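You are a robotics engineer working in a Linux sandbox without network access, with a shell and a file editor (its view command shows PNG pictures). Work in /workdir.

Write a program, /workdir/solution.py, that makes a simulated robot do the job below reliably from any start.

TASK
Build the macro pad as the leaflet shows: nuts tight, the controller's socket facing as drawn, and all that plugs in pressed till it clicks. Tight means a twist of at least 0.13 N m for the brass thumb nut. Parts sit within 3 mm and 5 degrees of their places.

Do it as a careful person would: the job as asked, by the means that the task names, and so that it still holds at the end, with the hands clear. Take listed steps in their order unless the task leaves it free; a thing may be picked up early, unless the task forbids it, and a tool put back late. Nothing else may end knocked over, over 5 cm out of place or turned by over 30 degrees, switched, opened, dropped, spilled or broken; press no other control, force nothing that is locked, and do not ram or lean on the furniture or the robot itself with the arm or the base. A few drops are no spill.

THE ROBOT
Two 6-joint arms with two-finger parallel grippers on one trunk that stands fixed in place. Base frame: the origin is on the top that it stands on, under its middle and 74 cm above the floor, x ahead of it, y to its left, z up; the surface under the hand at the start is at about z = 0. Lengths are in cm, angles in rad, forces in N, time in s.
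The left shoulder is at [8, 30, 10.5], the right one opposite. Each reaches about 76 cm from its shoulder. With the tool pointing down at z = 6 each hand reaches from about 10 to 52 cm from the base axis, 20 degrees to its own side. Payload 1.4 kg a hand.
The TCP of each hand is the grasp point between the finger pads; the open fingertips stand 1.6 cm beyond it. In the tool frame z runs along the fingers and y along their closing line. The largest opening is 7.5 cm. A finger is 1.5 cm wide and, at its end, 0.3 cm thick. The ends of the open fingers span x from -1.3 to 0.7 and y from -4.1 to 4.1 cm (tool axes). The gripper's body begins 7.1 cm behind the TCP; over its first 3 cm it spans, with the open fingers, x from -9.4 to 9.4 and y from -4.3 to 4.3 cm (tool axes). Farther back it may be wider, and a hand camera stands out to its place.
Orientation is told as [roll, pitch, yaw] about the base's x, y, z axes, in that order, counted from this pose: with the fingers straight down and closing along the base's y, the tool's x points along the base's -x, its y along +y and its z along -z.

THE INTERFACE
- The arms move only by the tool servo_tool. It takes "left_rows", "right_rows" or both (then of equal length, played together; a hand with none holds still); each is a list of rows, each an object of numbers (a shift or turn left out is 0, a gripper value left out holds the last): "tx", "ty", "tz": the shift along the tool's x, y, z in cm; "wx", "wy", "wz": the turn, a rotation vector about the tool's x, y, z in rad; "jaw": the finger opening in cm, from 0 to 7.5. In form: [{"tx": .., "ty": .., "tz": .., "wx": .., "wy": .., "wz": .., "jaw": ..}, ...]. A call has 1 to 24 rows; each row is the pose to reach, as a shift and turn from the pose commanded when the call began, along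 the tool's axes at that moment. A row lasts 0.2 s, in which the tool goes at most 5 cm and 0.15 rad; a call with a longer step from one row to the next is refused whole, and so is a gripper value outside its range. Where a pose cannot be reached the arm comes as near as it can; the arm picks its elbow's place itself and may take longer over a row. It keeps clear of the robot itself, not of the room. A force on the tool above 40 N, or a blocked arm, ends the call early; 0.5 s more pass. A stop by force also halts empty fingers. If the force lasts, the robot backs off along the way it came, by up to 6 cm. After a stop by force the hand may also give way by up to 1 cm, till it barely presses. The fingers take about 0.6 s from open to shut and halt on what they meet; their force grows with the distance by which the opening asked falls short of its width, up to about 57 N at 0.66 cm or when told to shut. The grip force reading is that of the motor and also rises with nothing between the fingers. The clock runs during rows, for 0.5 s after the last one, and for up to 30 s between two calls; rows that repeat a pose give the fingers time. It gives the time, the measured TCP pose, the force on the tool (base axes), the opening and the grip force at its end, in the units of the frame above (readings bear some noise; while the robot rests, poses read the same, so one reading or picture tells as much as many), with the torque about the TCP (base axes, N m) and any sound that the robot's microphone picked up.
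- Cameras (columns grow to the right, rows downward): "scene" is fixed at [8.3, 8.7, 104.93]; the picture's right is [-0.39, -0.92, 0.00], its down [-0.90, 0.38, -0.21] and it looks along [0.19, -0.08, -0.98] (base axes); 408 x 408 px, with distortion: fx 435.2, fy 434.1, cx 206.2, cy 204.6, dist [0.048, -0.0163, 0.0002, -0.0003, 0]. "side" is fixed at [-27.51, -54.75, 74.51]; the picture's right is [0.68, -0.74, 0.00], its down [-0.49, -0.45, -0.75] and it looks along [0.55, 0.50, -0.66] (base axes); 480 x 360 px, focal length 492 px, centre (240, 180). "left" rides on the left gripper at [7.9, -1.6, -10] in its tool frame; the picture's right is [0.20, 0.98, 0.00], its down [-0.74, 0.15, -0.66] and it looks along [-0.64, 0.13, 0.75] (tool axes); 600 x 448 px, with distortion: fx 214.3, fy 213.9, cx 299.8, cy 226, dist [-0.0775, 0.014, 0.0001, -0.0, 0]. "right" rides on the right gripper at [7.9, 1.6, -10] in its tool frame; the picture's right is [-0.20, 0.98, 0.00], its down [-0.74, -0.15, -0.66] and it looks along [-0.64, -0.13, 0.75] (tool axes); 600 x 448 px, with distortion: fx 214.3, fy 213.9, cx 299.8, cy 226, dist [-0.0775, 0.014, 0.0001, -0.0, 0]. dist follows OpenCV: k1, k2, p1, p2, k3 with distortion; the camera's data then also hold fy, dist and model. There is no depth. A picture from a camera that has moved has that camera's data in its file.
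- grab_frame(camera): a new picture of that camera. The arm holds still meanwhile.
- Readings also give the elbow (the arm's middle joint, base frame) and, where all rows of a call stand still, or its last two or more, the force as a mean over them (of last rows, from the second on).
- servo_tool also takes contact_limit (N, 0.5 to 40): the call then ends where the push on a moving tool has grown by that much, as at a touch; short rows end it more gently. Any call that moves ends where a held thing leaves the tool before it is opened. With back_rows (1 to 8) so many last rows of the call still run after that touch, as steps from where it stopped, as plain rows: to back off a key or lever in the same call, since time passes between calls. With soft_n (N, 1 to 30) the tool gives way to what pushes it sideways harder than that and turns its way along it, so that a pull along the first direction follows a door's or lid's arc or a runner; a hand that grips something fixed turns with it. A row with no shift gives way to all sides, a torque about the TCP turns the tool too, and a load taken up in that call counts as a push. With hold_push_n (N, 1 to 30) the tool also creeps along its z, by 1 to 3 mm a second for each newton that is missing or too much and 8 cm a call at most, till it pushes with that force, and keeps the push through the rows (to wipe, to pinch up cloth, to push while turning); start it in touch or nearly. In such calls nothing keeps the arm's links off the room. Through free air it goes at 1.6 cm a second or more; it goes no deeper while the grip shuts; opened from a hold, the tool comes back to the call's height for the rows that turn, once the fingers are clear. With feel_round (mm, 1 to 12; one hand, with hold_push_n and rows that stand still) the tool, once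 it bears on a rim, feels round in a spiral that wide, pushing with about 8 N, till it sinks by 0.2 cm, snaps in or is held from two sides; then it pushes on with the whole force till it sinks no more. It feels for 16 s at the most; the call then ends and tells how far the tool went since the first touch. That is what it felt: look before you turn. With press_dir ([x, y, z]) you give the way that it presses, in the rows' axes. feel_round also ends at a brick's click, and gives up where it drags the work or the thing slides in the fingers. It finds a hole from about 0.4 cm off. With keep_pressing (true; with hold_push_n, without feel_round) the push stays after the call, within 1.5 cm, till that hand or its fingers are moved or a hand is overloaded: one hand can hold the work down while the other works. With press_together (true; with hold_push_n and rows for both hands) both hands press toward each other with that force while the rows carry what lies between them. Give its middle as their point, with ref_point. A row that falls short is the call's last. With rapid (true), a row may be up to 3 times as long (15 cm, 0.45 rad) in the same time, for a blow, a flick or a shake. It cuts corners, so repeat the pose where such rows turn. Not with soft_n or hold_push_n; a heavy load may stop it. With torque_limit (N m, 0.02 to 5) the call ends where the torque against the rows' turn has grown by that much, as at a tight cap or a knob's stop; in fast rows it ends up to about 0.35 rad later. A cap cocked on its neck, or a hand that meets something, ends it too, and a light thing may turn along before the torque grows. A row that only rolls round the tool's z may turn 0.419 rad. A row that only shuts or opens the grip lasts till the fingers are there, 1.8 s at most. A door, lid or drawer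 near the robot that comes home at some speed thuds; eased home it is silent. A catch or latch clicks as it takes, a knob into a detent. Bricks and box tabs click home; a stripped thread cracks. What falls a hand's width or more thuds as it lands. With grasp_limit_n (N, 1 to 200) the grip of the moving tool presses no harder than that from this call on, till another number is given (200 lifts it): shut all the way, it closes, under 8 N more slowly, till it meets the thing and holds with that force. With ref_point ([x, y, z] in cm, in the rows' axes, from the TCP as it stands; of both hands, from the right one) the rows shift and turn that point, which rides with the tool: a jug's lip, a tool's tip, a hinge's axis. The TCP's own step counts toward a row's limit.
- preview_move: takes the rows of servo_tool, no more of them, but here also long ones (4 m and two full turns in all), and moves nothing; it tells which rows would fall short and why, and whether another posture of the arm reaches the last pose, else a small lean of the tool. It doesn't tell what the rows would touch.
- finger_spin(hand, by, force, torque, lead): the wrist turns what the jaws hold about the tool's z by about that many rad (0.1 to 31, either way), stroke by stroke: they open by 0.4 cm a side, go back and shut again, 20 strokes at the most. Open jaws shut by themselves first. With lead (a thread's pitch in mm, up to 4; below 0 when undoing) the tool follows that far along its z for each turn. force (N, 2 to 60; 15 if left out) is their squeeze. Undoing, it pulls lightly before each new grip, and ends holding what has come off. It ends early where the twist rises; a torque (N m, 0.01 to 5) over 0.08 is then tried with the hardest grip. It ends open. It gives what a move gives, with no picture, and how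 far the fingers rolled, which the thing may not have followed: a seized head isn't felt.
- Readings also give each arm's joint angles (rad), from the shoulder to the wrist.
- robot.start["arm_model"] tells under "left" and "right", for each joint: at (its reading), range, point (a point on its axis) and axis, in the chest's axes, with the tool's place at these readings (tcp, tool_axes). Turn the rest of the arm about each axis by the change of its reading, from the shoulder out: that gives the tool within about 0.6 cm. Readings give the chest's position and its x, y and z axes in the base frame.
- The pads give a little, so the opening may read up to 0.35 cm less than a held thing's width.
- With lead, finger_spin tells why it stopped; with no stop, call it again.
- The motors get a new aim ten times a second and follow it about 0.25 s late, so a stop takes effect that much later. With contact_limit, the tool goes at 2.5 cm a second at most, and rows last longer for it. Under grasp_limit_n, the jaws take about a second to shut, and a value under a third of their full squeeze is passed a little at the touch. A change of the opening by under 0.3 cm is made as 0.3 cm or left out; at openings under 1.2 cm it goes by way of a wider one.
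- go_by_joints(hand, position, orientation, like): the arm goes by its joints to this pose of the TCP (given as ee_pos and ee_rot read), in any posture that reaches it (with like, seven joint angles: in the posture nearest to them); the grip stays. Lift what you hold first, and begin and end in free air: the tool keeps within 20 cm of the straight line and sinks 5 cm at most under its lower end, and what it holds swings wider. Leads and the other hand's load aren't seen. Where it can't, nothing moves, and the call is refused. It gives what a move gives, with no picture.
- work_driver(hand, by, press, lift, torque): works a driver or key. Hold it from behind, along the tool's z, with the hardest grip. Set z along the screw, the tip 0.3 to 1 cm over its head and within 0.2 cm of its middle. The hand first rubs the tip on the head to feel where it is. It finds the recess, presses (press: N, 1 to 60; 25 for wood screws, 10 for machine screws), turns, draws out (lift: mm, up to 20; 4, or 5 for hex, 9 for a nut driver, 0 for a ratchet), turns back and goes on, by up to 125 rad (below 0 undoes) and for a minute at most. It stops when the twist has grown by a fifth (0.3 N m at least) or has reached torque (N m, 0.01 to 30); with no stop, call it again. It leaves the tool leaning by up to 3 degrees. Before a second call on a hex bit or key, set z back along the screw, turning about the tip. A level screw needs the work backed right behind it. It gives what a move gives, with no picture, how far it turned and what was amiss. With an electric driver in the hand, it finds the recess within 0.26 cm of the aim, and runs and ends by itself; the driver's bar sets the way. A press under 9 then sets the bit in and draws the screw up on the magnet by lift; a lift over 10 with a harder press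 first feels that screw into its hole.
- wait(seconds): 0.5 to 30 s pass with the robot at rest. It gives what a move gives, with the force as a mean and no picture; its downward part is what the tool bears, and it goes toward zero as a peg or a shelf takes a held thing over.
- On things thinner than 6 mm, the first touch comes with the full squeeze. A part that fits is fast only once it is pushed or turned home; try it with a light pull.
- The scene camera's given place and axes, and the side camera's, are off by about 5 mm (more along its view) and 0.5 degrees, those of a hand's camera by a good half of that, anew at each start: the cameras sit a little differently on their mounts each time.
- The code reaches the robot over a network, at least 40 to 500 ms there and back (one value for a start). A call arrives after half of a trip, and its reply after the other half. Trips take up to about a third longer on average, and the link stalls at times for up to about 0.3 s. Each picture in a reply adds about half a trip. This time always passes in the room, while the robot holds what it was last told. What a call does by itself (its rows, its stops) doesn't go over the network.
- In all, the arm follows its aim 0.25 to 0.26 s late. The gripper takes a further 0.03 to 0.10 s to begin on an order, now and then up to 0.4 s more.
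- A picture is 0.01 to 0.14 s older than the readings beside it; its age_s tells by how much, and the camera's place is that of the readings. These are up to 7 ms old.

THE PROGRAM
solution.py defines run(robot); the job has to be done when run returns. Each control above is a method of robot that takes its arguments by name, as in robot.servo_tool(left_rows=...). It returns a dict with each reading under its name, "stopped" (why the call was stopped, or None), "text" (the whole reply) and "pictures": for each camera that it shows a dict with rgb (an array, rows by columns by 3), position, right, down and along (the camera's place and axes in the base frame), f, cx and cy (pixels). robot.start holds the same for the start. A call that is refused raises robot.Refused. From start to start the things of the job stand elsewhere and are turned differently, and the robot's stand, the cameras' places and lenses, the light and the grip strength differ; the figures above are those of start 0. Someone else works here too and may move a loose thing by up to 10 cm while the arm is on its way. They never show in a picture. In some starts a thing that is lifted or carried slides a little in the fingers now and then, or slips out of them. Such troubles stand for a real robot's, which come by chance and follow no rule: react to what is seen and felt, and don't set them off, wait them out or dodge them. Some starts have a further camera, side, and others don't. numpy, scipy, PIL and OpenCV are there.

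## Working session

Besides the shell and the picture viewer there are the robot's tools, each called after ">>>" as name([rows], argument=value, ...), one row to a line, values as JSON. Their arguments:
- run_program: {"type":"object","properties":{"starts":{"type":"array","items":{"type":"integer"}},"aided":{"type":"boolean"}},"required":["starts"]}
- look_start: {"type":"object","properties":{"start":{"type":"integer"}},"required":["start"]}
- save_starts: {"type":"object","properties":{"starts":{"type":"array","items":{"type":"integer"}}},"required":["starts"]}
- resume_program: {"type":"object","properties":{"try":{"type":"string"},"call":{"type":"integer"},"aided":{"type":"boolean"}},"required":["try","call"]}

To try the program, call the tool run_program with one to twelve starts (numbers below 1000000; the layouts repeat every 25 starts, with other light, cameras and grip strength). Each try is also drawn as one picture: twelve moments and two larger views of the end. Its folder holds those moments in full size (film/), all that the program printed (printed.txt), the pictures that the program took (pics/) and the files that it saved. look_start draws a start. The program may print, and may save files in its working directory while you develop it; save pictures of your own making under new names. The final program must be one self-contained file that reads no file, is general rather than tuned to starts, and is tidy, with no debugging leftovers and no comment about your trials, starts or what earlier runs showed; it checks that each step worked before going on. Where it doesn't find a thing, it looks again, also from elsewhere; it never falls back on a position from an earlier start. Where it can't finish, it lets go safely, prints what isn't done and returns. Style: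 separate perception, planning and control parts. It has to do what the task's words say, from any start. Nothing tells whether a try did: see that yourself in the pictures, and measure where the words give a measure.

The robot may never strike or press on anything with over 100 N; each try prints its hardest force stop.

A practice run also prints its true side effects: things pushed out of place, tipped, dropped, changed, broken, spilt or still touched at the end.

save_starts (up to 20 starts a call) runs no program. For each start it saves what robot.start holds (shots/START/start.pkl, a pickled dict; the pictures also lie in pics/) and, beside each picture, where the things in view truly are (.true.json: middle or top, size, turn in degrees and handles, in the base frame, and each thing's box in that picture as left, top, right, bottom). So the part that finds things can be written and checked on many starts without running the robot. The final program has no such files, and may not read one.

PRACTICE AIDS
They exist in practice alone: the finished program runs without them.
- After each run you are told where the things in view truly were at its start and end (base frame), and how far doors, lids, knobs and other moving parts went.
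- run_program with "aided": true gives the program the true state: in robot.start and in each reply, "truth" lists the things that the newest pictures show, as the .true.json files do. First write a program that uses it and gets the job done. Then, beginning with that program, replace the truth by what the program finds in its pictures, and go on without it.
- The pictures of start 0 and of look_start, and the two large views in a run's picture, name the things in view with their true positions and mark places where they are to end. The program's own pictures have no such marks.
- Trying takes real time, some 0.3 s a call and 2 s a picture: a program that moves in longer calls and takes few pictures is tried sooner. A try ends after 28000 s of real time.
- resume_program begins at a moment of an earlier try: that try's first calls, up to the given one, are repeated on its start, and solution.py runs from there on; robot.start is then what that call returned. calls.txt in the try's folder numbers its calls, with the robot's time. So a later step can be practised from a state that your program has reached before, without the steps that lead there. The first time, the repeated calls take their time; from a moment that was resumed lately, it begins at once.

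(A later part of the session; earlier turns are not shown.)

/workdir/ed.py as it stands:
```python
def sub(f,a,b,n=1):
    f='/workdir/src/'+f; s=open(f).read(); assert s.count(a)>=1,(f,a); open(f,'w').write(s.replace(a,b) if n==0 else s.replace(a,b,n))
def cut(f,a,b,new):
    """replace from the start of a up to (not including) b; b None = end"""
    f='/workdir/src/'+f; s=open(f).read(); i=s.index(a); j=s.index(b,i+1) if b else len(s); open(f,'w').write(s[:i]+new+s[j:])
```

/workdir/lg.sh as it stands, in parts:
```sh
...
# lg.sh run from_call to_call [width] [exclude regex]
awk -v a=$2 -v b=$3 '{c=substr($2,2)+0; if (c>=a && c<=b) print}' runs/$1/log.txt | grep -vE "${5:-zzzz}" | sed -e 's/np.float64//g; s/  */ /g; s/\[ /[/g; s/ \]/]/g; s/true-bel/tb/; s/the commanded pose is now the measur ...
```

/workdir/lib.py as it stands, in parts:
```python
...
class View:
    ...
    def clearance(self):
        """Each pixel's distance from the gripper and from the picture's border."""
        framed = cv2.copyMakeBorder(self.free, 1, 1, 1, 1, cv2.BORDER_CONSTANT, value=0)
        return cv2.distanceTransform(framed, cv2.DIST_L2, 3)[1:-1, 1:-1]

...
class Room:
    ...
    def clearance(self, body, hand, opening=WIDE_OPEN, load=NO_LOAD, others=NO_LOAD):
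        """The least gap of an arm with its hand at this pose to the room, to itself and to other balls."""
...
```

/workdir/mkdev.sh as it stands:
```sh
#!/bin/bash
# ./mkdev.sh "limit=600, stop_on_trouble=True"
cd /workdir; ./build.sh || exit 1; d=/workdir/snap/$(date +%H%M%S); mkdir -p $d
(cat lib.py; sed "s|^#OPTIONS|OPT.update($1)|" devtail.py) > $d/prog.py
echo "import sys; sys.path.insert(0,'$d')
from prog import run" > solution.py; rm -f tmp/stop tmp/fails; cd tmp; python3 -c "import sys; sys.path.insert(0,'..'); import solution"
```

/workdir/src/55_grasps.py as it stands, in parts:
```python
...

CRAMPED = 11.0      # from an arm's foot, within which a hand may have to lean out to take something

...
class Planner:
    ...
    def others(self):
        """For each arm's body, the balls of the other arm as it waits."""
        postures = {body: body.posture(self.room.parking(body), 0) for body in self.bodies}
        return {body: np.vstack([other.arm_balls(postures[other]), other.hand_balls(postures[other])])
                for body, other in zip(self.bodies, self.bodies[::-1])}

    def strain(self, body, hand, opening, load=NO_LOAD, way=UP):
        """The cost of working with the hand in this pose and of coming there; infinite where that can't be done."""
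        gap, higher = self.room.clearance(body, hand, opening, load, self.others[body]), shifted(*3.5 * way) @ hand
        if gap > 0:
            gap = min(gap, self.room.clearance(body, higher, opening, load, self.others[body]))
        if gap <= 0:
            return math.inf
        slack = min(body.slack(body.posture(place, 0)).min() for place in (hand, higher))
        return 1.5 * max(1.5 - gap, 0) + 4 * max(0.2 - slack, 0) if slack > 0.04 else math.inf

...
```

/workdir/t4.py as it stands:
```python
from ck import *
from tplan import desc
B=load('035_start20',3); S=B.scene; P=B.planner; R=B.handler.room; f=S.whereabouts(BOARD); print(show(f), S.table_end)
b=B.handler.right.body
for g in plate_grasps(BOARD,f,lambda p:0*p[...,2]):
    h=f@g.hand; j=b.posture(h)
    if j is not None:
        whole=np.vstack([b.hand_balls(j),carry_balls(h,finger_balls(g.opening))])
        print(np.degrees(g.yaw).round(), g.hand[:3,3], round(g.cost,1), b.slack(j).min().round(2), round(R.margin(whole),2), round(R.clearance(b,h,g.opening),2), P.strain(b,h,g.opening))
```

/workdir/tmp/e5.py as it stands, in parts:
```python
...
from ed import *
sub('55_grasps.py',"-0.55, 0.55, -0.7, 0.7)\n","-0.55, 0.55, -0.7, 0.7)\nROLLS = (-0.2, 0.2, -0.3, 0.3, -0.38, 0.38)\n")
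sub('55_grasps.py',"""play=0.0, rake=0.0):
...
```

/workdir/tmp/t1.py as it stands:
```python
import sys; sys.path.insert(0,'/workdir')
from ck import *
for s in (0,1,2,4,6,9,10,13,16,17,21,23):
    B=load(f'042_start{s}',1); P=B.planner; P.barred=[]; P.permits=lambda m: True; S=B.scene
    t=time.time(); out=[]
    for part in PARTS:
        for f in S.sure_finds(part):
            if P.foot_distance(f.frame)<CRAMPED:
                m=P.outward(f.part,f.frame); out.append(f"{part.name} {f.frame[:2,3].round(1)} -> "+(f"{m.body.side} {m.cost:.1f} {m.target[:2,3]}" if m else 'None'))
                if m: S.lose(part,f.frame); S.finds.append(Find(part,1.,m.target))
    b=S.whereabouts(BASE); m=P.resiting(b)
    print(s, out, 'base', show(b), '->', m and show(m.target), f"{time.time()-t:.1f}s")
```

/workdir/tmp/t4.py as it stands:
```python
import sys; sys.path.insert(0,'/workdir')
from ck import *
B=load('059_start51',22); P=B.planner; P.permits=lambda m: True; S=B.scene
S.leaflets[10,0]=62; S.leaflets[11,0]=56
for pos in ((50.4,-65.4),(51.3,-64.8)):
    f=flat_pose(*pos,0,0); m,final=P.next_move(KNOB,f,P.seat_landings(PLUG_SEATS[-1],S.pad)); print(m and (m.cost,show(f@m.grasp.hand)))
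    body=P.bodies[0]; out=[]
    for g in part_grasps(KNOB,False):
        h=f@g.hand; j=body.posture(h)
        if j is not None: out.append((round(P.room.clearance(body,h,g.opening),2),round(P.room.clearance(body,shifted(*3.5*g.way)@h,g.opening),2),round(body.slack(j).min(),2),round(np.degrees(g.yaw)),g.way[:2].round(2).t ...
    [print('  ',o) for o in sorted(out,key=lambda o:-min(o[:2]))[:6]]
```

```bash
cd /workdir && python3 - <<'E'
from ed import *
sub('55_grasps.py','''        if gap > 0:
            gap = min(gap, self.room.clearance(body, higher, opening, load, self.others[body]))
        if gap <= 0:
            return math.inf
''','''        if gap > -BRUSH:
            gap = min(gap, self.room.clearance(body, higher, opening, load, self.others[body]))
        if gap <= -BRUSH:
            return math.inf
''')
sub('55_grasps.py','return 1.5 * max(1.5 - gap, 0) + 4 *','return 1.5 * max(1.5 - gap, 0) + 6 * (gap < 0) + 4 *')
sub('55_grasps.py','''CRAMPED = 11.0      #''','''BRUSH = 0.45        # by which the balls that stand for an arm are larger than it is
CRAMPED = 11.0      #''')
E
./build.sh && python3 tmp/t4.py | sed 's/np.float64//g' | grep -v "^  "; python3 tmp/t1.py | cut -c1-250; ./mkdev.sh "limit=6000, go_on=True, most_fails=8"
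```

```text
((3.876708938193201), '[ 49.8  -65.56   1.88] y-165 t139.9')
((11.364941869292386), '[ 50.7  -64.96   1.88] y-165 t139.9')
0 [] base [16.73 -5.35  0.87] y5 t0.2 -> [21.   -8.    0.89] y-10 t0.0 2.3s
1 [] base [ 24.37 -38.11   0.86] y90 t0.2 -> None 0.2s
2 [] base [ 17.85 -14.34   0.88] y34 t0.0 -> [ 19.   -11.     0.89] y4 t0.0 0.7s
4 ['knob [ 11.6 -35.1] -> right 1.8 [ 18. -51.]', 'red keycap [ 10.3 -20.6] -> right 0.7 [ 16. -13.]'] base [ 24.21 -38.11   0.88] y90 t0.1 -> None 2.1s
6 [] base [ 24.54 -17.48   0.87] y87 t0.1 -> None 0.4s
9 ['red switch [ 11.7 -25.6] -> right 3.5 [ 16. -13.]', 'blue switch [ 13.5 -36.4] -> right 1.0 [ 26. -41.]'] base [ 23.91 -17.89   0.88] y90 t0.0 -> None 1.1s
10 ['blue switch [ 14.6 -29.3] -> right 3.0 [ 32. -22.]'] base [ 24.61 -29.73   0.87] y91 t0.1 -> None 0.6s
13 [] base [  9.33 -15.57   0.89] y12 t0.0 -> [ 17.   -13.     0.89] y-78 t0.0 1.3s
16 ['nut [ 13.3 -31.9] -> right 1.7 [ 30. -34.]'] base [ 25.23 -46.25   0.87] y103 t0.2 -> None 1.3s
17 [] base [ 26.52 -38.44   0.87] y82 t0.1 -> None 0.2s
21 ['red switch [ 15.5 -35.2] -> right 1.8 [ 32. -37.]', 'yellow switch [ 15.3 -26.4] -> right 1.7 [ 18. -17.]'] base [ 25.55 -19.47   0.84] y93 t0.1 -> None 1.1s
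23 ['knob [ 13.  -29.1] -> right 3.0 [ 26. -21.]'] base [ 12.24 -16.88   0.88] y178 t0.0 -> [ 16.   -10.     0.89] y103 t0.0 4.8s
```

>>> run_program(starts=[64,65,67,68,70,72,76,75,52,53,54,55], aided=true)

```text
start 64: the program ran to its end; ended at 3177 s after 2220 calls; force stops 1, the hardest at 40 N; side effects: pad cap red is still touched; picture: runs/062_start64/film.png
truly, at the start (base frame, cm): macro pad base middle [22.1, -1.9, 1.6], turned 9.0 degrees; cork sheet middle [39.6, -8.0, 1.3], turned -90.0 degrees; green circuit board middle [26.4, -34.2, 2.3], turned 116.0 degrees; white spacer middle [40.3, -32.4, 1.3], turned -89.0 degrees; macro pad switch plate middle [24.2, 15.5, 1.4], turned -90.0 degrees; orange top frame middle [39.6, 15.5, 1.4], turned -90.0 degrees; brass thumb nut middle [52.4, -38.1, 0.7], turned -120.0 degrees; brass thumb nut middle [54.2, 18.1, 0.7], turned 153.0 degrees; blue controller board middle [45.8, -1.1, 0.6], turned -168.0 degrees; small display middle [42.4, -20.0, 0.5], turned 114.0 degrees; red key switch middle [24.9, -17.7, 0.8], turned 141.0 degrees; yellow key switch middle [13.8, -13.4, 0.8], turned 120.0 degrees; green key switch middle [46.0, -33.6, 0.8], turned 142.0 degrees; blue key switch middle [19.8, -22.5, 0.8], turned -61.0 degrees; red keycap middle [33.1, -13.4, 0.6], turned 12.0 degrees; yellow keycap middle [41.3, 8.7, 0.6], turned 104.0 degrees
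truly, at the end (base frame, cm): macro pad base middle [22.1, -1.7, 1.6], turned 8.0 degrees; cork sheet middle [22.1, -1.7, 1.0], turned -172.0 degrees; green circuit board middle [22.1, -1.7, 2.1], turned 9.0 degrees; white spacer middle [22.1, -1.7, 1.3], turned -172.0 degrees; macro pad switch plate middle [22.1, -1.7, 1.6], turned 8.0 degrees; orange top frame middle [22.2, -1.7, 1.9], turned -171.0 degrees; brass thumb nut middle [13.4, -3.0, 2.7], turned -117.0 degrees; brass thumb nut middle [30.8, -0.4, 2.7], turned -82.0 degrees; blue controller board middle [16.4, -2.5, 1.8], turned 9.0 degrees; small display middle [18.7, -2.4, 1.7], turned 8.0 degrees; red key switch middle [22.6, -1.9, 2.2], turned -12.0 degrees; yellow key switch middle [20.8, -1.9, 2.0], turned 99.0 degrees; green key switch middle [21.9, 5.0, 0.8], turned 8.0 degrees; blue key switch middle [24.5, -1.4, 2.0], turned -172.0 degrees; red keycap middle [19.2, -2.6, 2.7], turned -82.0 degrees; yellow keycap middle [41.3, 8.7, 0.6], turned 104.0 degrees
gave up plug in the display
gave up plug in the red switch
gave up plug in the green switch

start 65: the program ran to its end; ended at 1611 s after 974 calls; force stops 0; side effects: none; picture: runs/062_start65/film.png
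truly, at the start (base frame, cm): macro pad base middle [15.8, -17.2, 1.6], turned -91.0 degrees; cork sheet middle [40.1, -27.4, 1.3], turned -89.0 degrees; green circuit board middle [26.5, -50.8, 2.3], turned -74.0 degrees; white spacer middle [37.2, -51.4, 0.8], turned -88.0 degrees; macro pad switch plate middle [24.2, -4.5, 1.4], turned -90.0 degrees; orange top frame middle [41.1, -4.6, 1.4], turned -90.0 degrees; brass thumb nut middle [25.4, -33.2, 0.7], turned -28.0 degrees; brass thumb nut middle [29.7, -8.2, 0.7], turned 71.0 degrees; blue controller board middle [19.4, -50.3, 0.6], turned -44.0 degrees; small display middle [6.8, -9.4, 0.5], turned -93.0 degrees; red key switch middle [46.3, -26.9, 0.8], turned 70.0 degrees; yellow key switch middle [13.0, -42.1, 0.8], turned -87.0 degrees; green key switch middle [26.9, -37.7, 0.8], turned 174.0 degrees; blue key switch middle [20.6, -36.5, 0.8], turned 123.0 degrees; red keycap middle [33.5, -28.6, 0.6], turned -42.0 degrees; yellow keycap middle [23.8, -22.5, 0.6], turned -173.0 degrees
truly, at the end (base frame, cm): macro pad base middle [15.8, -5.8, 1.6], turned -92.0 degrees; cork sheet middle [15.8, -5.8, 1.0], turned -92.0 degrees; green circuit board middle [15.9, -5.8, 2.1], turned -92.0 degrees; white spacer middle [15.9, -5.8, 1.4], turned 88.0 degrees; macro pad switch plate middle [15.8, -5.8, 1.6], turned -92.0 degrees; orange top frame middle [15.9, -5.8, 1.9], turned -92.0 degrees; brass thumb nut middle [16.1, 3.0, 2.7], turned -140.0 degrees; brass thumb nut middle [15.6, -14.6, 2.7], turned -120.0 degrees; blue controller board middle [16.1, 0.0, 1.8], turned -92.0 degrees; small display middle [16.1, 0.0, 2.6], turned -90.0 degrees; red key switch middle [15.9, -2.6, 2.0], turned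 -92.0 degrees; yellow key switch middle [15.8, -4.5, 2.0], turned -2.0 degrees; green key switch middle [15.8, -6.4, 2.0], turned 178.0 degrees; blue key switch middle [15.7, -8.3, 2.0], turned 178.0 degrees; red keycap middle [15.9, -2.6, 3.0], turned -2.0 degrees; yellow keycap middle [15.8, -4.5, 3.0], turned -92.0 degrees
done

start 67: the program ran to its end; ended at 1509 s after 986 calls; force stops 0; side effects: none; picture: runs/062_start67/film.png
truly, at the start (base frame, cm): macro pad base middle [26.7, -38.2, 1.6], turned -98.0 degrees; cork sheet middle [41.7, -38.6, 1.3], turned -88.0 degrees; green circuit board middle [40.3, -58.8, 2.6], turned -100.0 degrees; white spacer middle [42.4, -62.1, 0.8], turned -88.0 degrees; macro pad switch plate middle [24.2, -14.5, 1.4], turned -90.0 degrees; orange top frame middle [39.6, -14.5, 1.4], turned -90.0 degrees; brass thumb nut middle [35.7, -64.7, 0.7], turned -18.0 degrees; brass thumb nut middle [34.0, -6.7, 0.7], turned 168.0 degrees; blue controller board middle [50.6, -7.8, 0.6], turned -105.0 degrees; small display middle [17.2, -60.6, 0.5], turned 106.0 degrees; red key switch middle [34.7, -35.2, 0.8], turned -96.0 degrees; yellow key switch middle [19.2, -32.0, 0.8], turned 175.0 degrees; blue key switch middle [7.9, -45.5, 0.8], turned -63.0 degrees; red keycap middle [31.9, -18.2, 0.6], turned 152.0 degrees; yellow keycap middle [17.7, -19.9, 0.6], turned -179.0 degrees; green keycap middle [22.3, -60.6, 0.6], turned -124.0 degrees
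truly, at the end (base frame, cm): macro pad base middle [26.8, -38.3, 1.6], turned -98.0 degrees; cork sheet middle [26.7, -38.3, 1.0], turned -98.0 degrees; green circuit board middle [26.8, -38.3, 2.1], turned 82.0 degrees; white spacer middle [26.8, -38.3, 1.3], turned -98.0 degrees; macro pad switch plate middle [26.8, -38.2, 1.6], turned 82.0 degrees; orange top frame middle [26.8, -38.3, 1.9], turned -98.0 degrees; brass thumb nut middle [28.0, -29.6, 2.7], turned 134.0 degrees; brass thumb nut middle [25.5, -47.0, 2.7], turned -155.0 degrees; blue controller board middle [25.9, -44.0, 1.8], turned 81.0 degrees; small display middle [26.0, -44.0, 2.6], turned -98.0 degrees; red key switch middle [26.3, -41.5, 2.0], turned -99.0 degrees; yellow key switch middle [26.6, -39.6, 2.0], turned 171.0 degrees; green key switch middle [26.8, -37.7, 2.0], turned -8.0 degrees; blue key switch middle [27.1, -35.8, 2.0], turned -9.0 degrees; red keycap middle [26.3, -41.5, 3.0], turned 171.0 degrees; yellow keycap middle [26.6, -39.6, 3.0], turned 171.0 degrees
done

start 68: the program ran to its end; ended at 1264 s after 646 calls; force stops 0; side effects: none; picture: runs/062_start68/film.png
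truly, at the start (base frame, cm): macro pad base middle [26.9, -10.6, 1.6], turned 90.0 degrees; cork sheet middle [39.6, -8.0, 1.3], turned -90.0 degrees; green circuit board middle [39.9, -29.2, 2.5], turned -70.0 degrees; white spacer middle [40.6, -32.1, 1.3], turned -99.0 degrees; macro pad switch plate middle [24.2, 15.5, 1.4], turned -90.0 degrees; orange top frame middle [42.4, 15.9, 0.8], turned -94.0 degrees; brass thumb nut middle [25.6, -29.0, 0.7], turned 43.0 degrees; brass thumb nut middle [21.1, -1.5, 0.7], turned 4.0 degrees; blue controller board middle [33.7, -3.1, 0.6], turned 174.0 degrees; small display middle [17.7, -1.6, 0.5], turned 177.0 degrees; red key switch middle [32.4, 1.5, 0.8], turned 101.0 degrees; yellow key switch middle [15.0, -41.9, 0.8], turned 48.0 degrees; green key switch middle [23.5, -43.7, 0.8], turned -134.0 degrees; blue key switch middle [18.1, -27.2, 0.8], turned 45.0 degrees; red keycap middle [15.2, -16.0, 0.6], turned 21.0 degrees; yellow keycap middle [29.3, 23.1, 0.6], turned -89.0 degrees
truly, at the end (base frame, cm): macro pad base middle [26.9, -10.6, 1.6], turned 90.0 degrees; cork sheet middle [26.9, -10.6, 1.0], turned -90.0 degrees; green circuit board middle [26.9, -10.5, 2.1], turned -90.0 degrees; white spacer middle [26.9, -10.5, 1.3], turned 90.0 degrees; macro pad switch plate middle [26.9, -10.5, 1.6], turned -90.0 degrees; orange top frame middle [33.2, -10.7, 0.2], turned -90.0 degrees; brass thumb nut middle [25.6, -29.0, 0.7], turned 43.0 degrees; brass thumb nut middle [21.1, -1.5, 0.7], turned 4.0 degrees; blue controller board middle [36.0, -3.2, 1.8], turned 179.0 degrees; small display middle [17.7, -1.6, 0.5], turned 177.0 degrees; red key switch middle [32.4, 1.5, 0.8], turned 101.0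 degrees; yellow key switch middle [15.0, -41.9, 0.8], turned 48.0 degrees; green key switch middle [23.5, -43.7, 0.8], turned -134.0 degrees; blue key switch middle [18.1, -27.2, 0.8], turned 45.0 degrees; red keycap middle [15.2, -16.0, 0.6], turned 21.0 degrees; yellow keycap middle [29.3, 23.1, 0.6], turned -89.0 degrees
gave up lay the top frame

start 70: the program ran to its end; ended at 1126 s after 764 calls; force stops 0; side effects: none; picture: runs/062_start70/film.png
truly, at the start (base frame, cm): macro pad base middle [24.1, -41.6, 1.6], turned -94.0 degrees; cork sheet middle [39.0, -43.3, 1.3], turned -91.0 degrees; green circuit board middle [24.9, -74.1, 1.8], turned -176.0 degrees; white spacer middle [39.6, -66.5, 1.3], turned -90.0 degrees; macro pad switch plate middle [23.4, -19.6, 1.4], turned -83.0 degrees; orange top frame middle [43.1, -18.9, 0.8], turned -90.0 degrees; brass thumb nut middle [12.2, -56.3, 0.7], turned 109.0 degrees; brass thumb nut middle [32.1, -22.0, 0.7], turned 145.0 degrees; blue controller board middle [31.4, -45.7, 0.6], turned -81.0 degrees; small display middle [15.8, -45.6, 0.5], turned -35.0 degrees; red key switch middle [30.9, -33.4, 0.8], turned -162.0 degrees; yellow key switch middle [29.1, -57.6, 0.8], turned 49.0 degrees; green key switch middle [44.9, -43.0, 0.8], turned 65.0 degrees; blue key switch middle [16.0, -53.5, 0.8], turned -5.0 degrees; red keycap middle [6.5, -45.2, 0.6], turned -94.0 degrees; yellow keycap middle [15.7, -23.7, 0.6], turned 57.0 degrees
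truly, at the end (base frame, cm): macro pad base middle [24.0, -41.7, 1.6], turned -94.0 degrees; cork sheet middle [24.0, -41.7, 1.0], turned 86.0 degrees; green circuit board middle [24.0, -41.7, 2.1], turned -94.0 degrees; white spacer middle [24.0, -41.7, 1.4], turned -94.0 degrees; macro pad switch plate middle [24.0, -41.7, 1.6], turned -94.0 degrees; orange top frame middle [24.0, -41.7, 1.9], turned 86.0 degrees; brass thumb nut middle [24.7, -32.9, 2.7], turned -62.0 degrees; brass thumb nut middle [23.3, -50.5, 2.7], turned -124.0 degrees; blue controller board middle [24.5, -36.0, 1.8], turned -94.0 degrees; small display middle [24.5, -36.0, 2.6], turned -94.0 degrees; red key switch middle [24.3, -38.5, 2.0], turned 85.0 degrees; yellow key switch middle [24.1, -40.4, 2.0], turned -4.0 degrees; green key switch middle [24.0, -42.3, 2.0], turned -95.0 degrees; blue key switch middle [23.8, -44.2, 2.0], turned -94.0 degrees; red keycap middle [24.3, -38.5, 3.0], turned -4.0 degrees; yellow keycap middle [24.1, -40.4, 3.0], turned -5.0 degrees
done

start 72: the program ran to its end; ended at 1295 s after 920 calls; force stops 0; side effects: none; picture: runs/062_start72/film.png
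truly, at the start (base frame, cm): macro pad base middle [18.8, -14.0, 1.6], turned -174.0 degrees; cork sheet middle [39.6, -8.0, 1.3], turned -90.0 degrees; green circuit board middle [21.9, -30.8, 2.3], turned 106.0 degrees; white spacer middle [40.1, -30.8, 1.3], turned -87.0 degrees; macro pad switch plate middle [27.3, 15.2, 1.4], turned -88.0 degrees; orange top frame middle [36.4, 15.6, 0.8], turned -87.0 degrees; brass thumb nut middle [32.7, -9.8, 0.7], turned 1.0 degrees; brass thumb nut middle [32.6, -0.1, 0.7], turned -76.0 degrees; blue controller board middle [8.4, 6.4, 0.6], turned -125.0 degrees; small display middle [32.7, -25.3, 0.5], turned -34.0 degrees; red key switch middle [32.7, -14.8, 0.8], turned -130.0 degrees; yellow key switch middle [28.7, -35.3, 0.8], turned -122.0 degrees; green key switch middle [24.5, -2.0, 0.8], turned 2.0 degrees; blue key switch middle [21.3, -0.4, 0.8], turned -99.0 degrees; red keycap middle [14.2, 6.8, 0.6], turned 11.0 degrees; yellow keycap middle [27.1, -5.8, 0.6], turned -112.0 degrees
truly, at the end (base frame, cm): macro pad base middle [19.1, -11.1, 1.6], turned 171.0 degrees; cork sheet middle [19.2, -11.1, 1.0], turned 171.0 degrees; green circuit board middle [19.2, -11.1, 2.1], turned -9.0 degrees; white spacer middle [19.2, -11.1, 1.4], turned 171.0 degrees; macro pad switch plate middle [19.1, -11.0, 1.6], turned -9.0 degrees; orange top frame middle [19.1, -11.0, 1.9], turned -9.0 degrees; brass thumb nut middle [10.4, -9.7, 2.7], turned 148.0 degrees; brass thumb nut middle [27.8, -12.5, 2.7], turned 73.0 degrees; blue controller board middle [13.4, -10.1, 1.8], turned -9.0 degrees; small display middle [13.4, -10.2, 2.6], turned -9.0 degrees; red key switch middle [15.9, -10.5, 2.0], turned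 -97.0 degrees; green key switch middle [19.6, -11.1, 2.0], turned -10.0 degrees; blue key switch middle [21.5, -11.4, 2.0], turned -99.0 degrees; red keycap middle [15.9, -10.5, 3.0], turned -10.0 degrees; yellow keycap middle [17.8, -10.8, 3.0], turned 170.0 degrees; green keycap middle [19.6, -11.1, 3.0], turned 171.0 degrees
done

start 76: the program ran to its end; ended at 1190 s after 828 calls; force stops 0; side effects: none; picture: runs/062_start76/film.png
truly, at the start (base frame, cm): macro pad base middle [24.2, -38.0, 1.6], turned -90.0 degrees; cork sheet middle [39.6, -38.0, 1.3], turned -90.0 degrees; green circuit board middle [9.4, -57.4, 1.7], turned -27.0 degrees; white spacer middle [39.1, -61.6, 1.3], turned -88.0 degrees; macro pad switch plate middle [22.8, -13.6, 1.4], turned -89.0 degrees; orange top frame middle [39.6, -14.5, 1.4], turned -90.0 degrees; brass thumb nut middle [30.1, -34.1, 0.7], turned -126.0 degrees; brass thumb nut middle [31.0, -17.6, 0.7], turned 25.0 degrees; blue controller board middle [5.6, -52.1, 0.6], turned 99.0 degrees; small display middle [30.5, -63.3, 0.5], turned -53.0 degrees; red key switch middle [28.7, -21.8, 0.8], turned -55.0 degrees; yellow key switch middle [33.4, -42.1, 0.8], turned 131.0 degrees; green key switch middle [17.6, -40.5, 0.8], turned -159.0 degrees; blue key switch middle [24.0, -61.4, 0.8], turned 139.0 degrees; red keycap middle [15.6, -10.4, 0.6], turned -38.0 degrees; yellow keycap middle [31.6, -28.7, 0.6], turned 50.0 degrees
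truly, at the end (base frame, cm): macro pad base middle [23.9, -38.0, 1.6], turned -91.0 degrees; cork sheet middle [23.9, -37.9, 1.0], turned -91.0 degrees; green circuit board middle [23.9, -37.9, 2.1], turned 89.0 degrees; white spacer middle [23.9, -38.0, 1.4], turned -90.0 degrees; macro pad switch plate middle [23.9, -37.9, 1.6], turned 89.0 degrees; orange top frame middle [23.9, -37.9, 1.9], turned -91.0 degrees; brass thumb nut middle [23.8, -46.8, 2.7], turned 4.0 degrees; brass thumb nut middle [24.0, -29.2, 2.7], turned 65.0 degrees; blue controller board middle [23.8, -43.7, 1.8], turned 89.0 degrees; small display middle [23.8, -43.7, 2.6], turned -91.0 degrees; red key switch middle [23.9, -41.2, 2.0], turned -1.0 degrees; yellow key switch middle [23.9, -39.3, 2.0], turned 179.0 degrees; green key switch middle [23.9, -37.4, 2.0], turned -91.0 degrees; blue key switch middle [23.9, -35.5, 2.0], turned 179.0 degrees; red keycap middle [23.9, -41.2, 3.0], turned 3.0 degrees; yellow keycap middle [23.9, -39.3, 3.0], turned 90.0 degrees
gave up plug in the green keycap
gave up plug in the knob
done

start 75: the program ran to its end; ended at 1540 s after 955 calls; force stops 0; side effects: none; picture: runs/062_start75/film.png
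truly, at the start (base frame, cm): macro pad base middle [16.6, -5.4, 1.6], turned 5.0 degrees; cork sheet middle [39.6, -8.0, 1.3], turned -90.0 degrees; green circuit board middle [28.8, -26.6, 2.4], turned -23.0 degrees; white spacer middle [39.1, -31.6, 1.3], turned -87.0 degrees; macro pad switch plate middle [24.5, 13.0, 1.4], turned -87.0 degrees; orange top frame middle [39.6, 15.5, 1.4], turned -90.0 degrees; brass thumb nut middle [46.7, -38.0, 0.7], turned -114.0 degrees; brass thumb nut middle [30.6, 11.4, 0.7], turned 44.0 degrees; blue controller board middle [28.1, -15.5, 0.6], turned -151.0 degrees; small display middle [7.1, 9.0, 0.5], turned 38.0 degrees; red key switch middle [46.5, -28.1, 0.8], turned 164.0 degrees; yellow key switch middle [21.0, -17.4, 0.8], turned 162.0 degrees; green key switch middle [31.6, 3.0, 0.8], turned -57.0 degrees; blue key switch middle [33.3, -10.3, 0.8], turned -74.0 degrees; red keycap middle [17.5, 5.0, 0.6], turned 142.0 degrees; yellow keycap middle [33.3, -2.3, 0.6], turned 136.0 degrees
truly, at the end (base frame, cm): macro pad base middle [20.6, -7.8, 1.6], turned -16.0 degrees; cork sheet middle [20.7, -7.8, 1.0], turned 164.0 degrees; green circuit board middle [20.6, -7.9, 2.1], turned -16.0 degrees; white spacer middle [20.6, -7.8, 1.4], turned 164.0 degrees; macro pad switch plate middle [20.6, -7.8, 1.6], turned -16.0 degrees; orange top frame middle [20.6, -7.8, 1.9], turned -15.0 degrees; brass thumb nut middle [29.1, -10.2, 2.7], turned 3.0 degrees; brass thumb nut middle [12.1, -5.5, 2.7], turned 103.0 degrees; blue controller board middle [15.0, -6.3, 1.8], turned -16.0 degrees; small display middle [15.0, -6.3, 2.6], turned -17.0 degrees; red key switch middle [17.5, -6.9, 2.0], turned 74.0 degrees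; yellow key switch middle [19.3, -7.4, 2.0], turned 74.0 degrees; green key switch middle [21.1, -7.9, 2.0], turned 164.0 degrees; blue key switch middle [23.0, -8.5, 2.0], turned -106.0 degrees; red keycap middle [17.5, -6.9, 3.0], turned -17.0 degrees; yellow keycap middle [19.3, -7.4, 3.0], turned 73.0 degrees
done

start 52: the program ran to its end; ended at 1240 s after 872 calls; force stops 0; side effects: none; picture: runs/062_start52/film.png
truly, at the start (base frame, cm): macro pad base middle [17.9, -14.3, 1.6], turned 34.0 degrees; cork sheet middle [39.6, -18.0, 1.3], turned -90.0 degrees; green circuit board middle [28.2, -40.3, 2.2], turned 83.0 degrees; white spacer middle [39.6, -41.5, 1.3], turned -90.0 degrees; macro pad switch plate middle [24.4, 5.4, 1.4], turned -96.0 degrees; orange top frame middle [39.6, 5.5, 1.4], turned -90.0 degrees; brass thumb nut middle [33.0, -18.9, 0.7], turned 175.0 degrees; brass thumb nut middle [31.6, -1.3, 0.7], turned 152.0 degrees; blue controller board middle [47.4, -27.4, 0.6], turned 164.0 degrees; small display middle [47.4, -17.1, 0.5], turned -174.0 degrees; red key switch middle [47.2, -39.0, 0.8], turned 153.0 degrees; yellow key switch middle [34.4, -39.8, 0.8], turned -174.0 degrees; green key switch middle [2.7, -10.1, 0.8], turned -123.0 degrees; blue key switch middle [18.0, -48.1, 0.8], turned 85.0 degrees; red keycap middle [31.0, 8.0, 0.6], turned 57.0 degrees; yellow keycap middle [32.6, -10.2, 0.6], turned 76.0 degrees
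truly, at the end (base frame, cm): macro pad base middle [19.1, -11.0, 1.6], turned 3.0 degrees; cork sheet middle [19.1, -11.1, 1.0], turned -177.0 degrees; green circuit board middle [19.1, -11.0, 2.1], turned -176.0 degrees; white spacer middle [19.1, -11.0, 1.4], turned -176.0 degrees; macro pad switch plate middle [19.1, -11.0, 1.6], turned -177.0 degrees; orange top frame middle [19.0, -11.0, 1.9], turned -177.0 degrees; brass thumb nut middle [10.3, -11.6, 2.7], turned -67.0 degrees; brass thumb nut middle [27.9, -10.5, 2.7], turned -49.0 degrees; blue controller board middle [24.9, -10.7, 1.8], turned -176.0 degrees; small display middle [24.9, -10.7, 2.6], turned -177.0 degrees; blue key switch middle [16.6, -11.2, 2.0], turned 93.0 degrees; red keycap middle [22.3, -10.8, 3.0], turned 3.0 degrees; yellow keycap middle [20.4, -10.9, 3.0], turned 3.0 degrees; green keycap middle [18.5, -11.0, 3.0], turned 3.0 degrees; blue keycap middle [16.6, -11.2, 3.0], turned -87.0 degrees; black volume knob middle [13.7, -11.4, 3.1], turned 78.0 degrees
done

start 53: the program ran to its end; ended at 1498 s after 1005 calls; force stops 0; side effects: none; picture: runs/062_start53/film.png
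truly, at the start (base frame, cm): macro pad base middle [12.3, -12.4, 1.6], turned -19.0 degrees; cork sheet middle [39.6, -18.0, 1.3], turned -90.0 degrees; green circuit board middle [16.6, -30.1, 1.1], turned 96.0 degrees; white spacer middle [42.1, -41.5, 0.8], turned -86.0 degrees; macro pad switch plate middle [24.1, 5.2, 1.4], turned -88.0 degrees; orange top frame middle [39.6, 5.5, 1.4], turned -90.0 degrees; brass thumb nut middle [16.8, -49.7, 0.7], turned 168.0 degrees; brass thumb nut middle [9.7, -0.9, 0.7], turned 87.0 degrees; blue controller board middle [15.4, 11.7, 0.6], turned 152.0 degrees; small display middle [22.2, -28.2, 0.5], turned -180.0 degrees; red key switch middle [32.8, -25.6, 0.8], turned 64.0 degrees; yellow key switch middle [32.9, -44.8, 0.8], turned -109.0 degrees; green key switch middle [27.8, -38.4, 0.8], turned -87.0 degrees; blue key switch middle [35.0, -30.8, 0.8], turned 156.0 degrees; red keycap middle [31.9, 12.7, 0.6], turned -19.0 degrees; yellow keycap middle [30.0, -16.5, 0.6], turned 2.0 degrees
truly, at the end (base frame, cm): macro pad base middle [18.8, -12.9, 1.6], turned -52.0 degrees; cork sheet middle [18.8, -12.9, 1.0], turned 128.0 degrees; green circuit board middle [18.8, -12.9, 2.1], turned -52.0 degrees; white spacer middle [18.7, -12.9, 1.3], turned 128.0 degrees; macro pad switch plate middle [18.8, -12.9, 1.6], turned -52.0 degrees; orange top frame middle [18.8, -12.9, 1.9], turned -52.0 degrees; brass thumb nut middle [24.2, -19.8, 2.7], turned -144.0 degrees; brass thumb nut middle [13.3, -6.0, 2.7], turned 31.0 degrees; blue controller board middle [15.2, -8.3, 1.8], turned -52.0 degrees; small display middle [15.2, -8.3, 2.6], turned 129.0 degrees; red key switch middle [16.8, -10.3, 2.0], turned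 -52.0 degrees; yellow key switch middle [17.9, -11.8, 2.0], turned 129.0 degrees; green key switch middle [19.1, -13.3, 2.0], turned -52.0 degrees; blue key switch middle [20.3, -14.8, 2.0], turned 39.0 degrees; red keycap middle [16.8, -10.3, 3.0], turned -52.0 degrees; yellow keycap middle [17.9, -11.8, 3.0], turned -52.0 degrees
done

start 54: the program ran to its end; ended at 1200 s after 860 calls; force stops 0; side effects: none; picture: runs/062_start54/film.png
truly, at the start (base frame, cm): macro pad base middle [24.2, -38.0, 1.6], turned -90.0 degrees; cork sheet middle [38.3, -38.7, 1.3], turned -87.0 degrees; green circuit board middle [26.6, -66.8, 2.3], turned -19.0 degrees; white spacer middle [39.6, -61.5, 1.3], turned -90.0 degrees; macro pad switch plate middle [23.9, -14.7, 1.4], turned -87.0 degrees; orange top frame middle [37.2, -15.1, 1.4], turned -80.0 degrees; brass thumb nut middle [31.6, -41.9, 0.7], turned -157.0 degrees; brass thumb nut middle [44.9, -15.4, 0.7], turned -163.0 degrees; blue controller board middle [33.2, -54.4, 0.6], turned -173.0 degrees; small display middle [45.6, -55.7, 0.5], turned 35.0 degrees; red key switch middle [17.0, -40.1, 0.8], turned -153.0 degrees; yellow key switch middle [12.0, -56.3, 0.8], turned 144.0 degrees; green key switch middle [13.6, -48.8, 0.8], turned -49.0 degrees; blue key switch middle [31.0, -30.1, 0.8], turned 64.0 degrees; red keycap middle [10.5, -20.4, 0.6], turned 30.0 degrees; green keycap middle [15.9, -5.5, 0.6], turned -137.0 degrees
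truly, at the end (base frame, cm): macro pad base middle [24.2, -38.0, 1.6], turned -90.0 degrees; cork sheet middle [24.2, -38.0, 1.0], turned 90.0 degrees; green circuit board middle [24.3, -38.0, 2.1], turned -90.0 degrees; white spacer middle [24.3, -38.0, 1.4], turned -90.0 degrees; macro pad switch plate middle [24.3, -38.0, 1.6], turned -90.0 degrees; orange top frame middle [24.3, -38.0, 1.9], turned 90.0 degrees; brass thumb nut middle [24.2, -46.8, 2.7], turned -128.0 degrees; brass thumb nut middle [24.3, -29.2, 2.7], turned 131.0 degrees; blue controller board middle [24.3, -32.2, 1.8], turned -90.0 degrees; small display middle [24.3, -32.2, 2.6], turned 88.0 degrees; red key switch middle [24.3, -34.7, 2.0], turned 90.0 degrees; yellow key switch middle [24.3, -36.6, 2.0], turned 180.0 degrees; green key switch middle [24.3, -38.5, 2.0], turned -180.0 degrees; blue key switch middle [24.3, -40.4, 2.0], turned 0.0 degrees; red keycap middle [24.3, -34.7, 3.0], turned 180.0 degrees; yellow keycap middle [24.3, -36.6, 3.0], turned -91.0 degrees
done

start 55: the program ran to its end; ended at 1897 s after 1017 calls; force stops 0; side effects: none; picture: runs/062_start55/film.png
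truly, at the start (base frame, cm): macro pad base middle [14.3, -1.0, 1.6], turned 78.0 degrees; cork sheet middle [39.7, -8.3, 1.3], turned -96.0 degrees; green circuit board middle [29.5, -26.9, 2.4], turned 0.0 degrees; white spacer middle [39.6, -31.5, 1.3], turned -90.0 degrees; macro pad switch plate middle [24.2, 15.5, 1.4], turned -90.0 degrees; orange top frame middle [39.1, 15.2, 1.4], turned -92.0 degrees; brass thumb nut middle [32.2, -17.1, 0.7], turned 9.0 degrees; brass thumb nut middle [32.2, 1.5, 0.7], turned -26.0 degrees; blue controller board middle [27.6, -10.8, 0.6], turned -148.0 degrees; small display middle [44.3, -34.7, 0.5], turned -118.0 degrees; red key switch middle [18.5, -28.8, 0.8], turned -87.0 degrees; yellow key switch middle [33.7, -34.6, 0.8], turned -26.0 degrees; green key switch middle [23.5, -40.7, 0.8], turned 173.0 degrees; blue key switch middle [16.6, -19.0, 0.8], turned -131.0 degrees; red keycap middle [26.6, -1.6, 0.6], turned 136.0 degrees; yellow keycap middle [27.8, -5.6, 0.6], turned 79.0 degrees
truly, at the end (base frame, cm): macro pad base middle [14.2, -1.1, 1.6], turned 78.0 degrees; cork sheet middle [14.2, -1.0, 1.0], turned -102.0 degrees; green circuit board middle [14.2, -1.1, 2.1], turned -102.0 degrees; white spacer middle [14.2, -1.1, 1.4], turned 78.0 degrees; macro pad switch plate middle [14.2, -1.0, 1.6], turned -102.0 degrees; orange top frame middle [14.2, -1.0, 1.9], turned 78.0 degrees; brass thumb nut middle [12.4, -9.7, 2.7], turned -164.0 degrees; brass thumb nut middle [16.0, 7.5, 2.7], turned 146.0 degrees; blue controller board middle [15.5, 4.6, 1.8], turned -102.0 degrees; small display middle [15.4, 4.6, 2.6], turned 75.0 degrees; yellow key switch middle [14.5, 0.3, 2.0], turned -12.0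 degrees; green key switch middle [14.1, -1.6, 2.0], turned -102.0 degrees; blue key switch middle [13.7, -3.4, 2.0], turned -102.0 degrees; red keycap middle [14.9, 2.2, 3.0], turned -12.0 degrees; yellow keycap middle [14.5, 0.3, 3.0], turned -12.0 degrees; green keycap middle [14.1, -1.6, 3.0], turned 170.0 degrees
done
```

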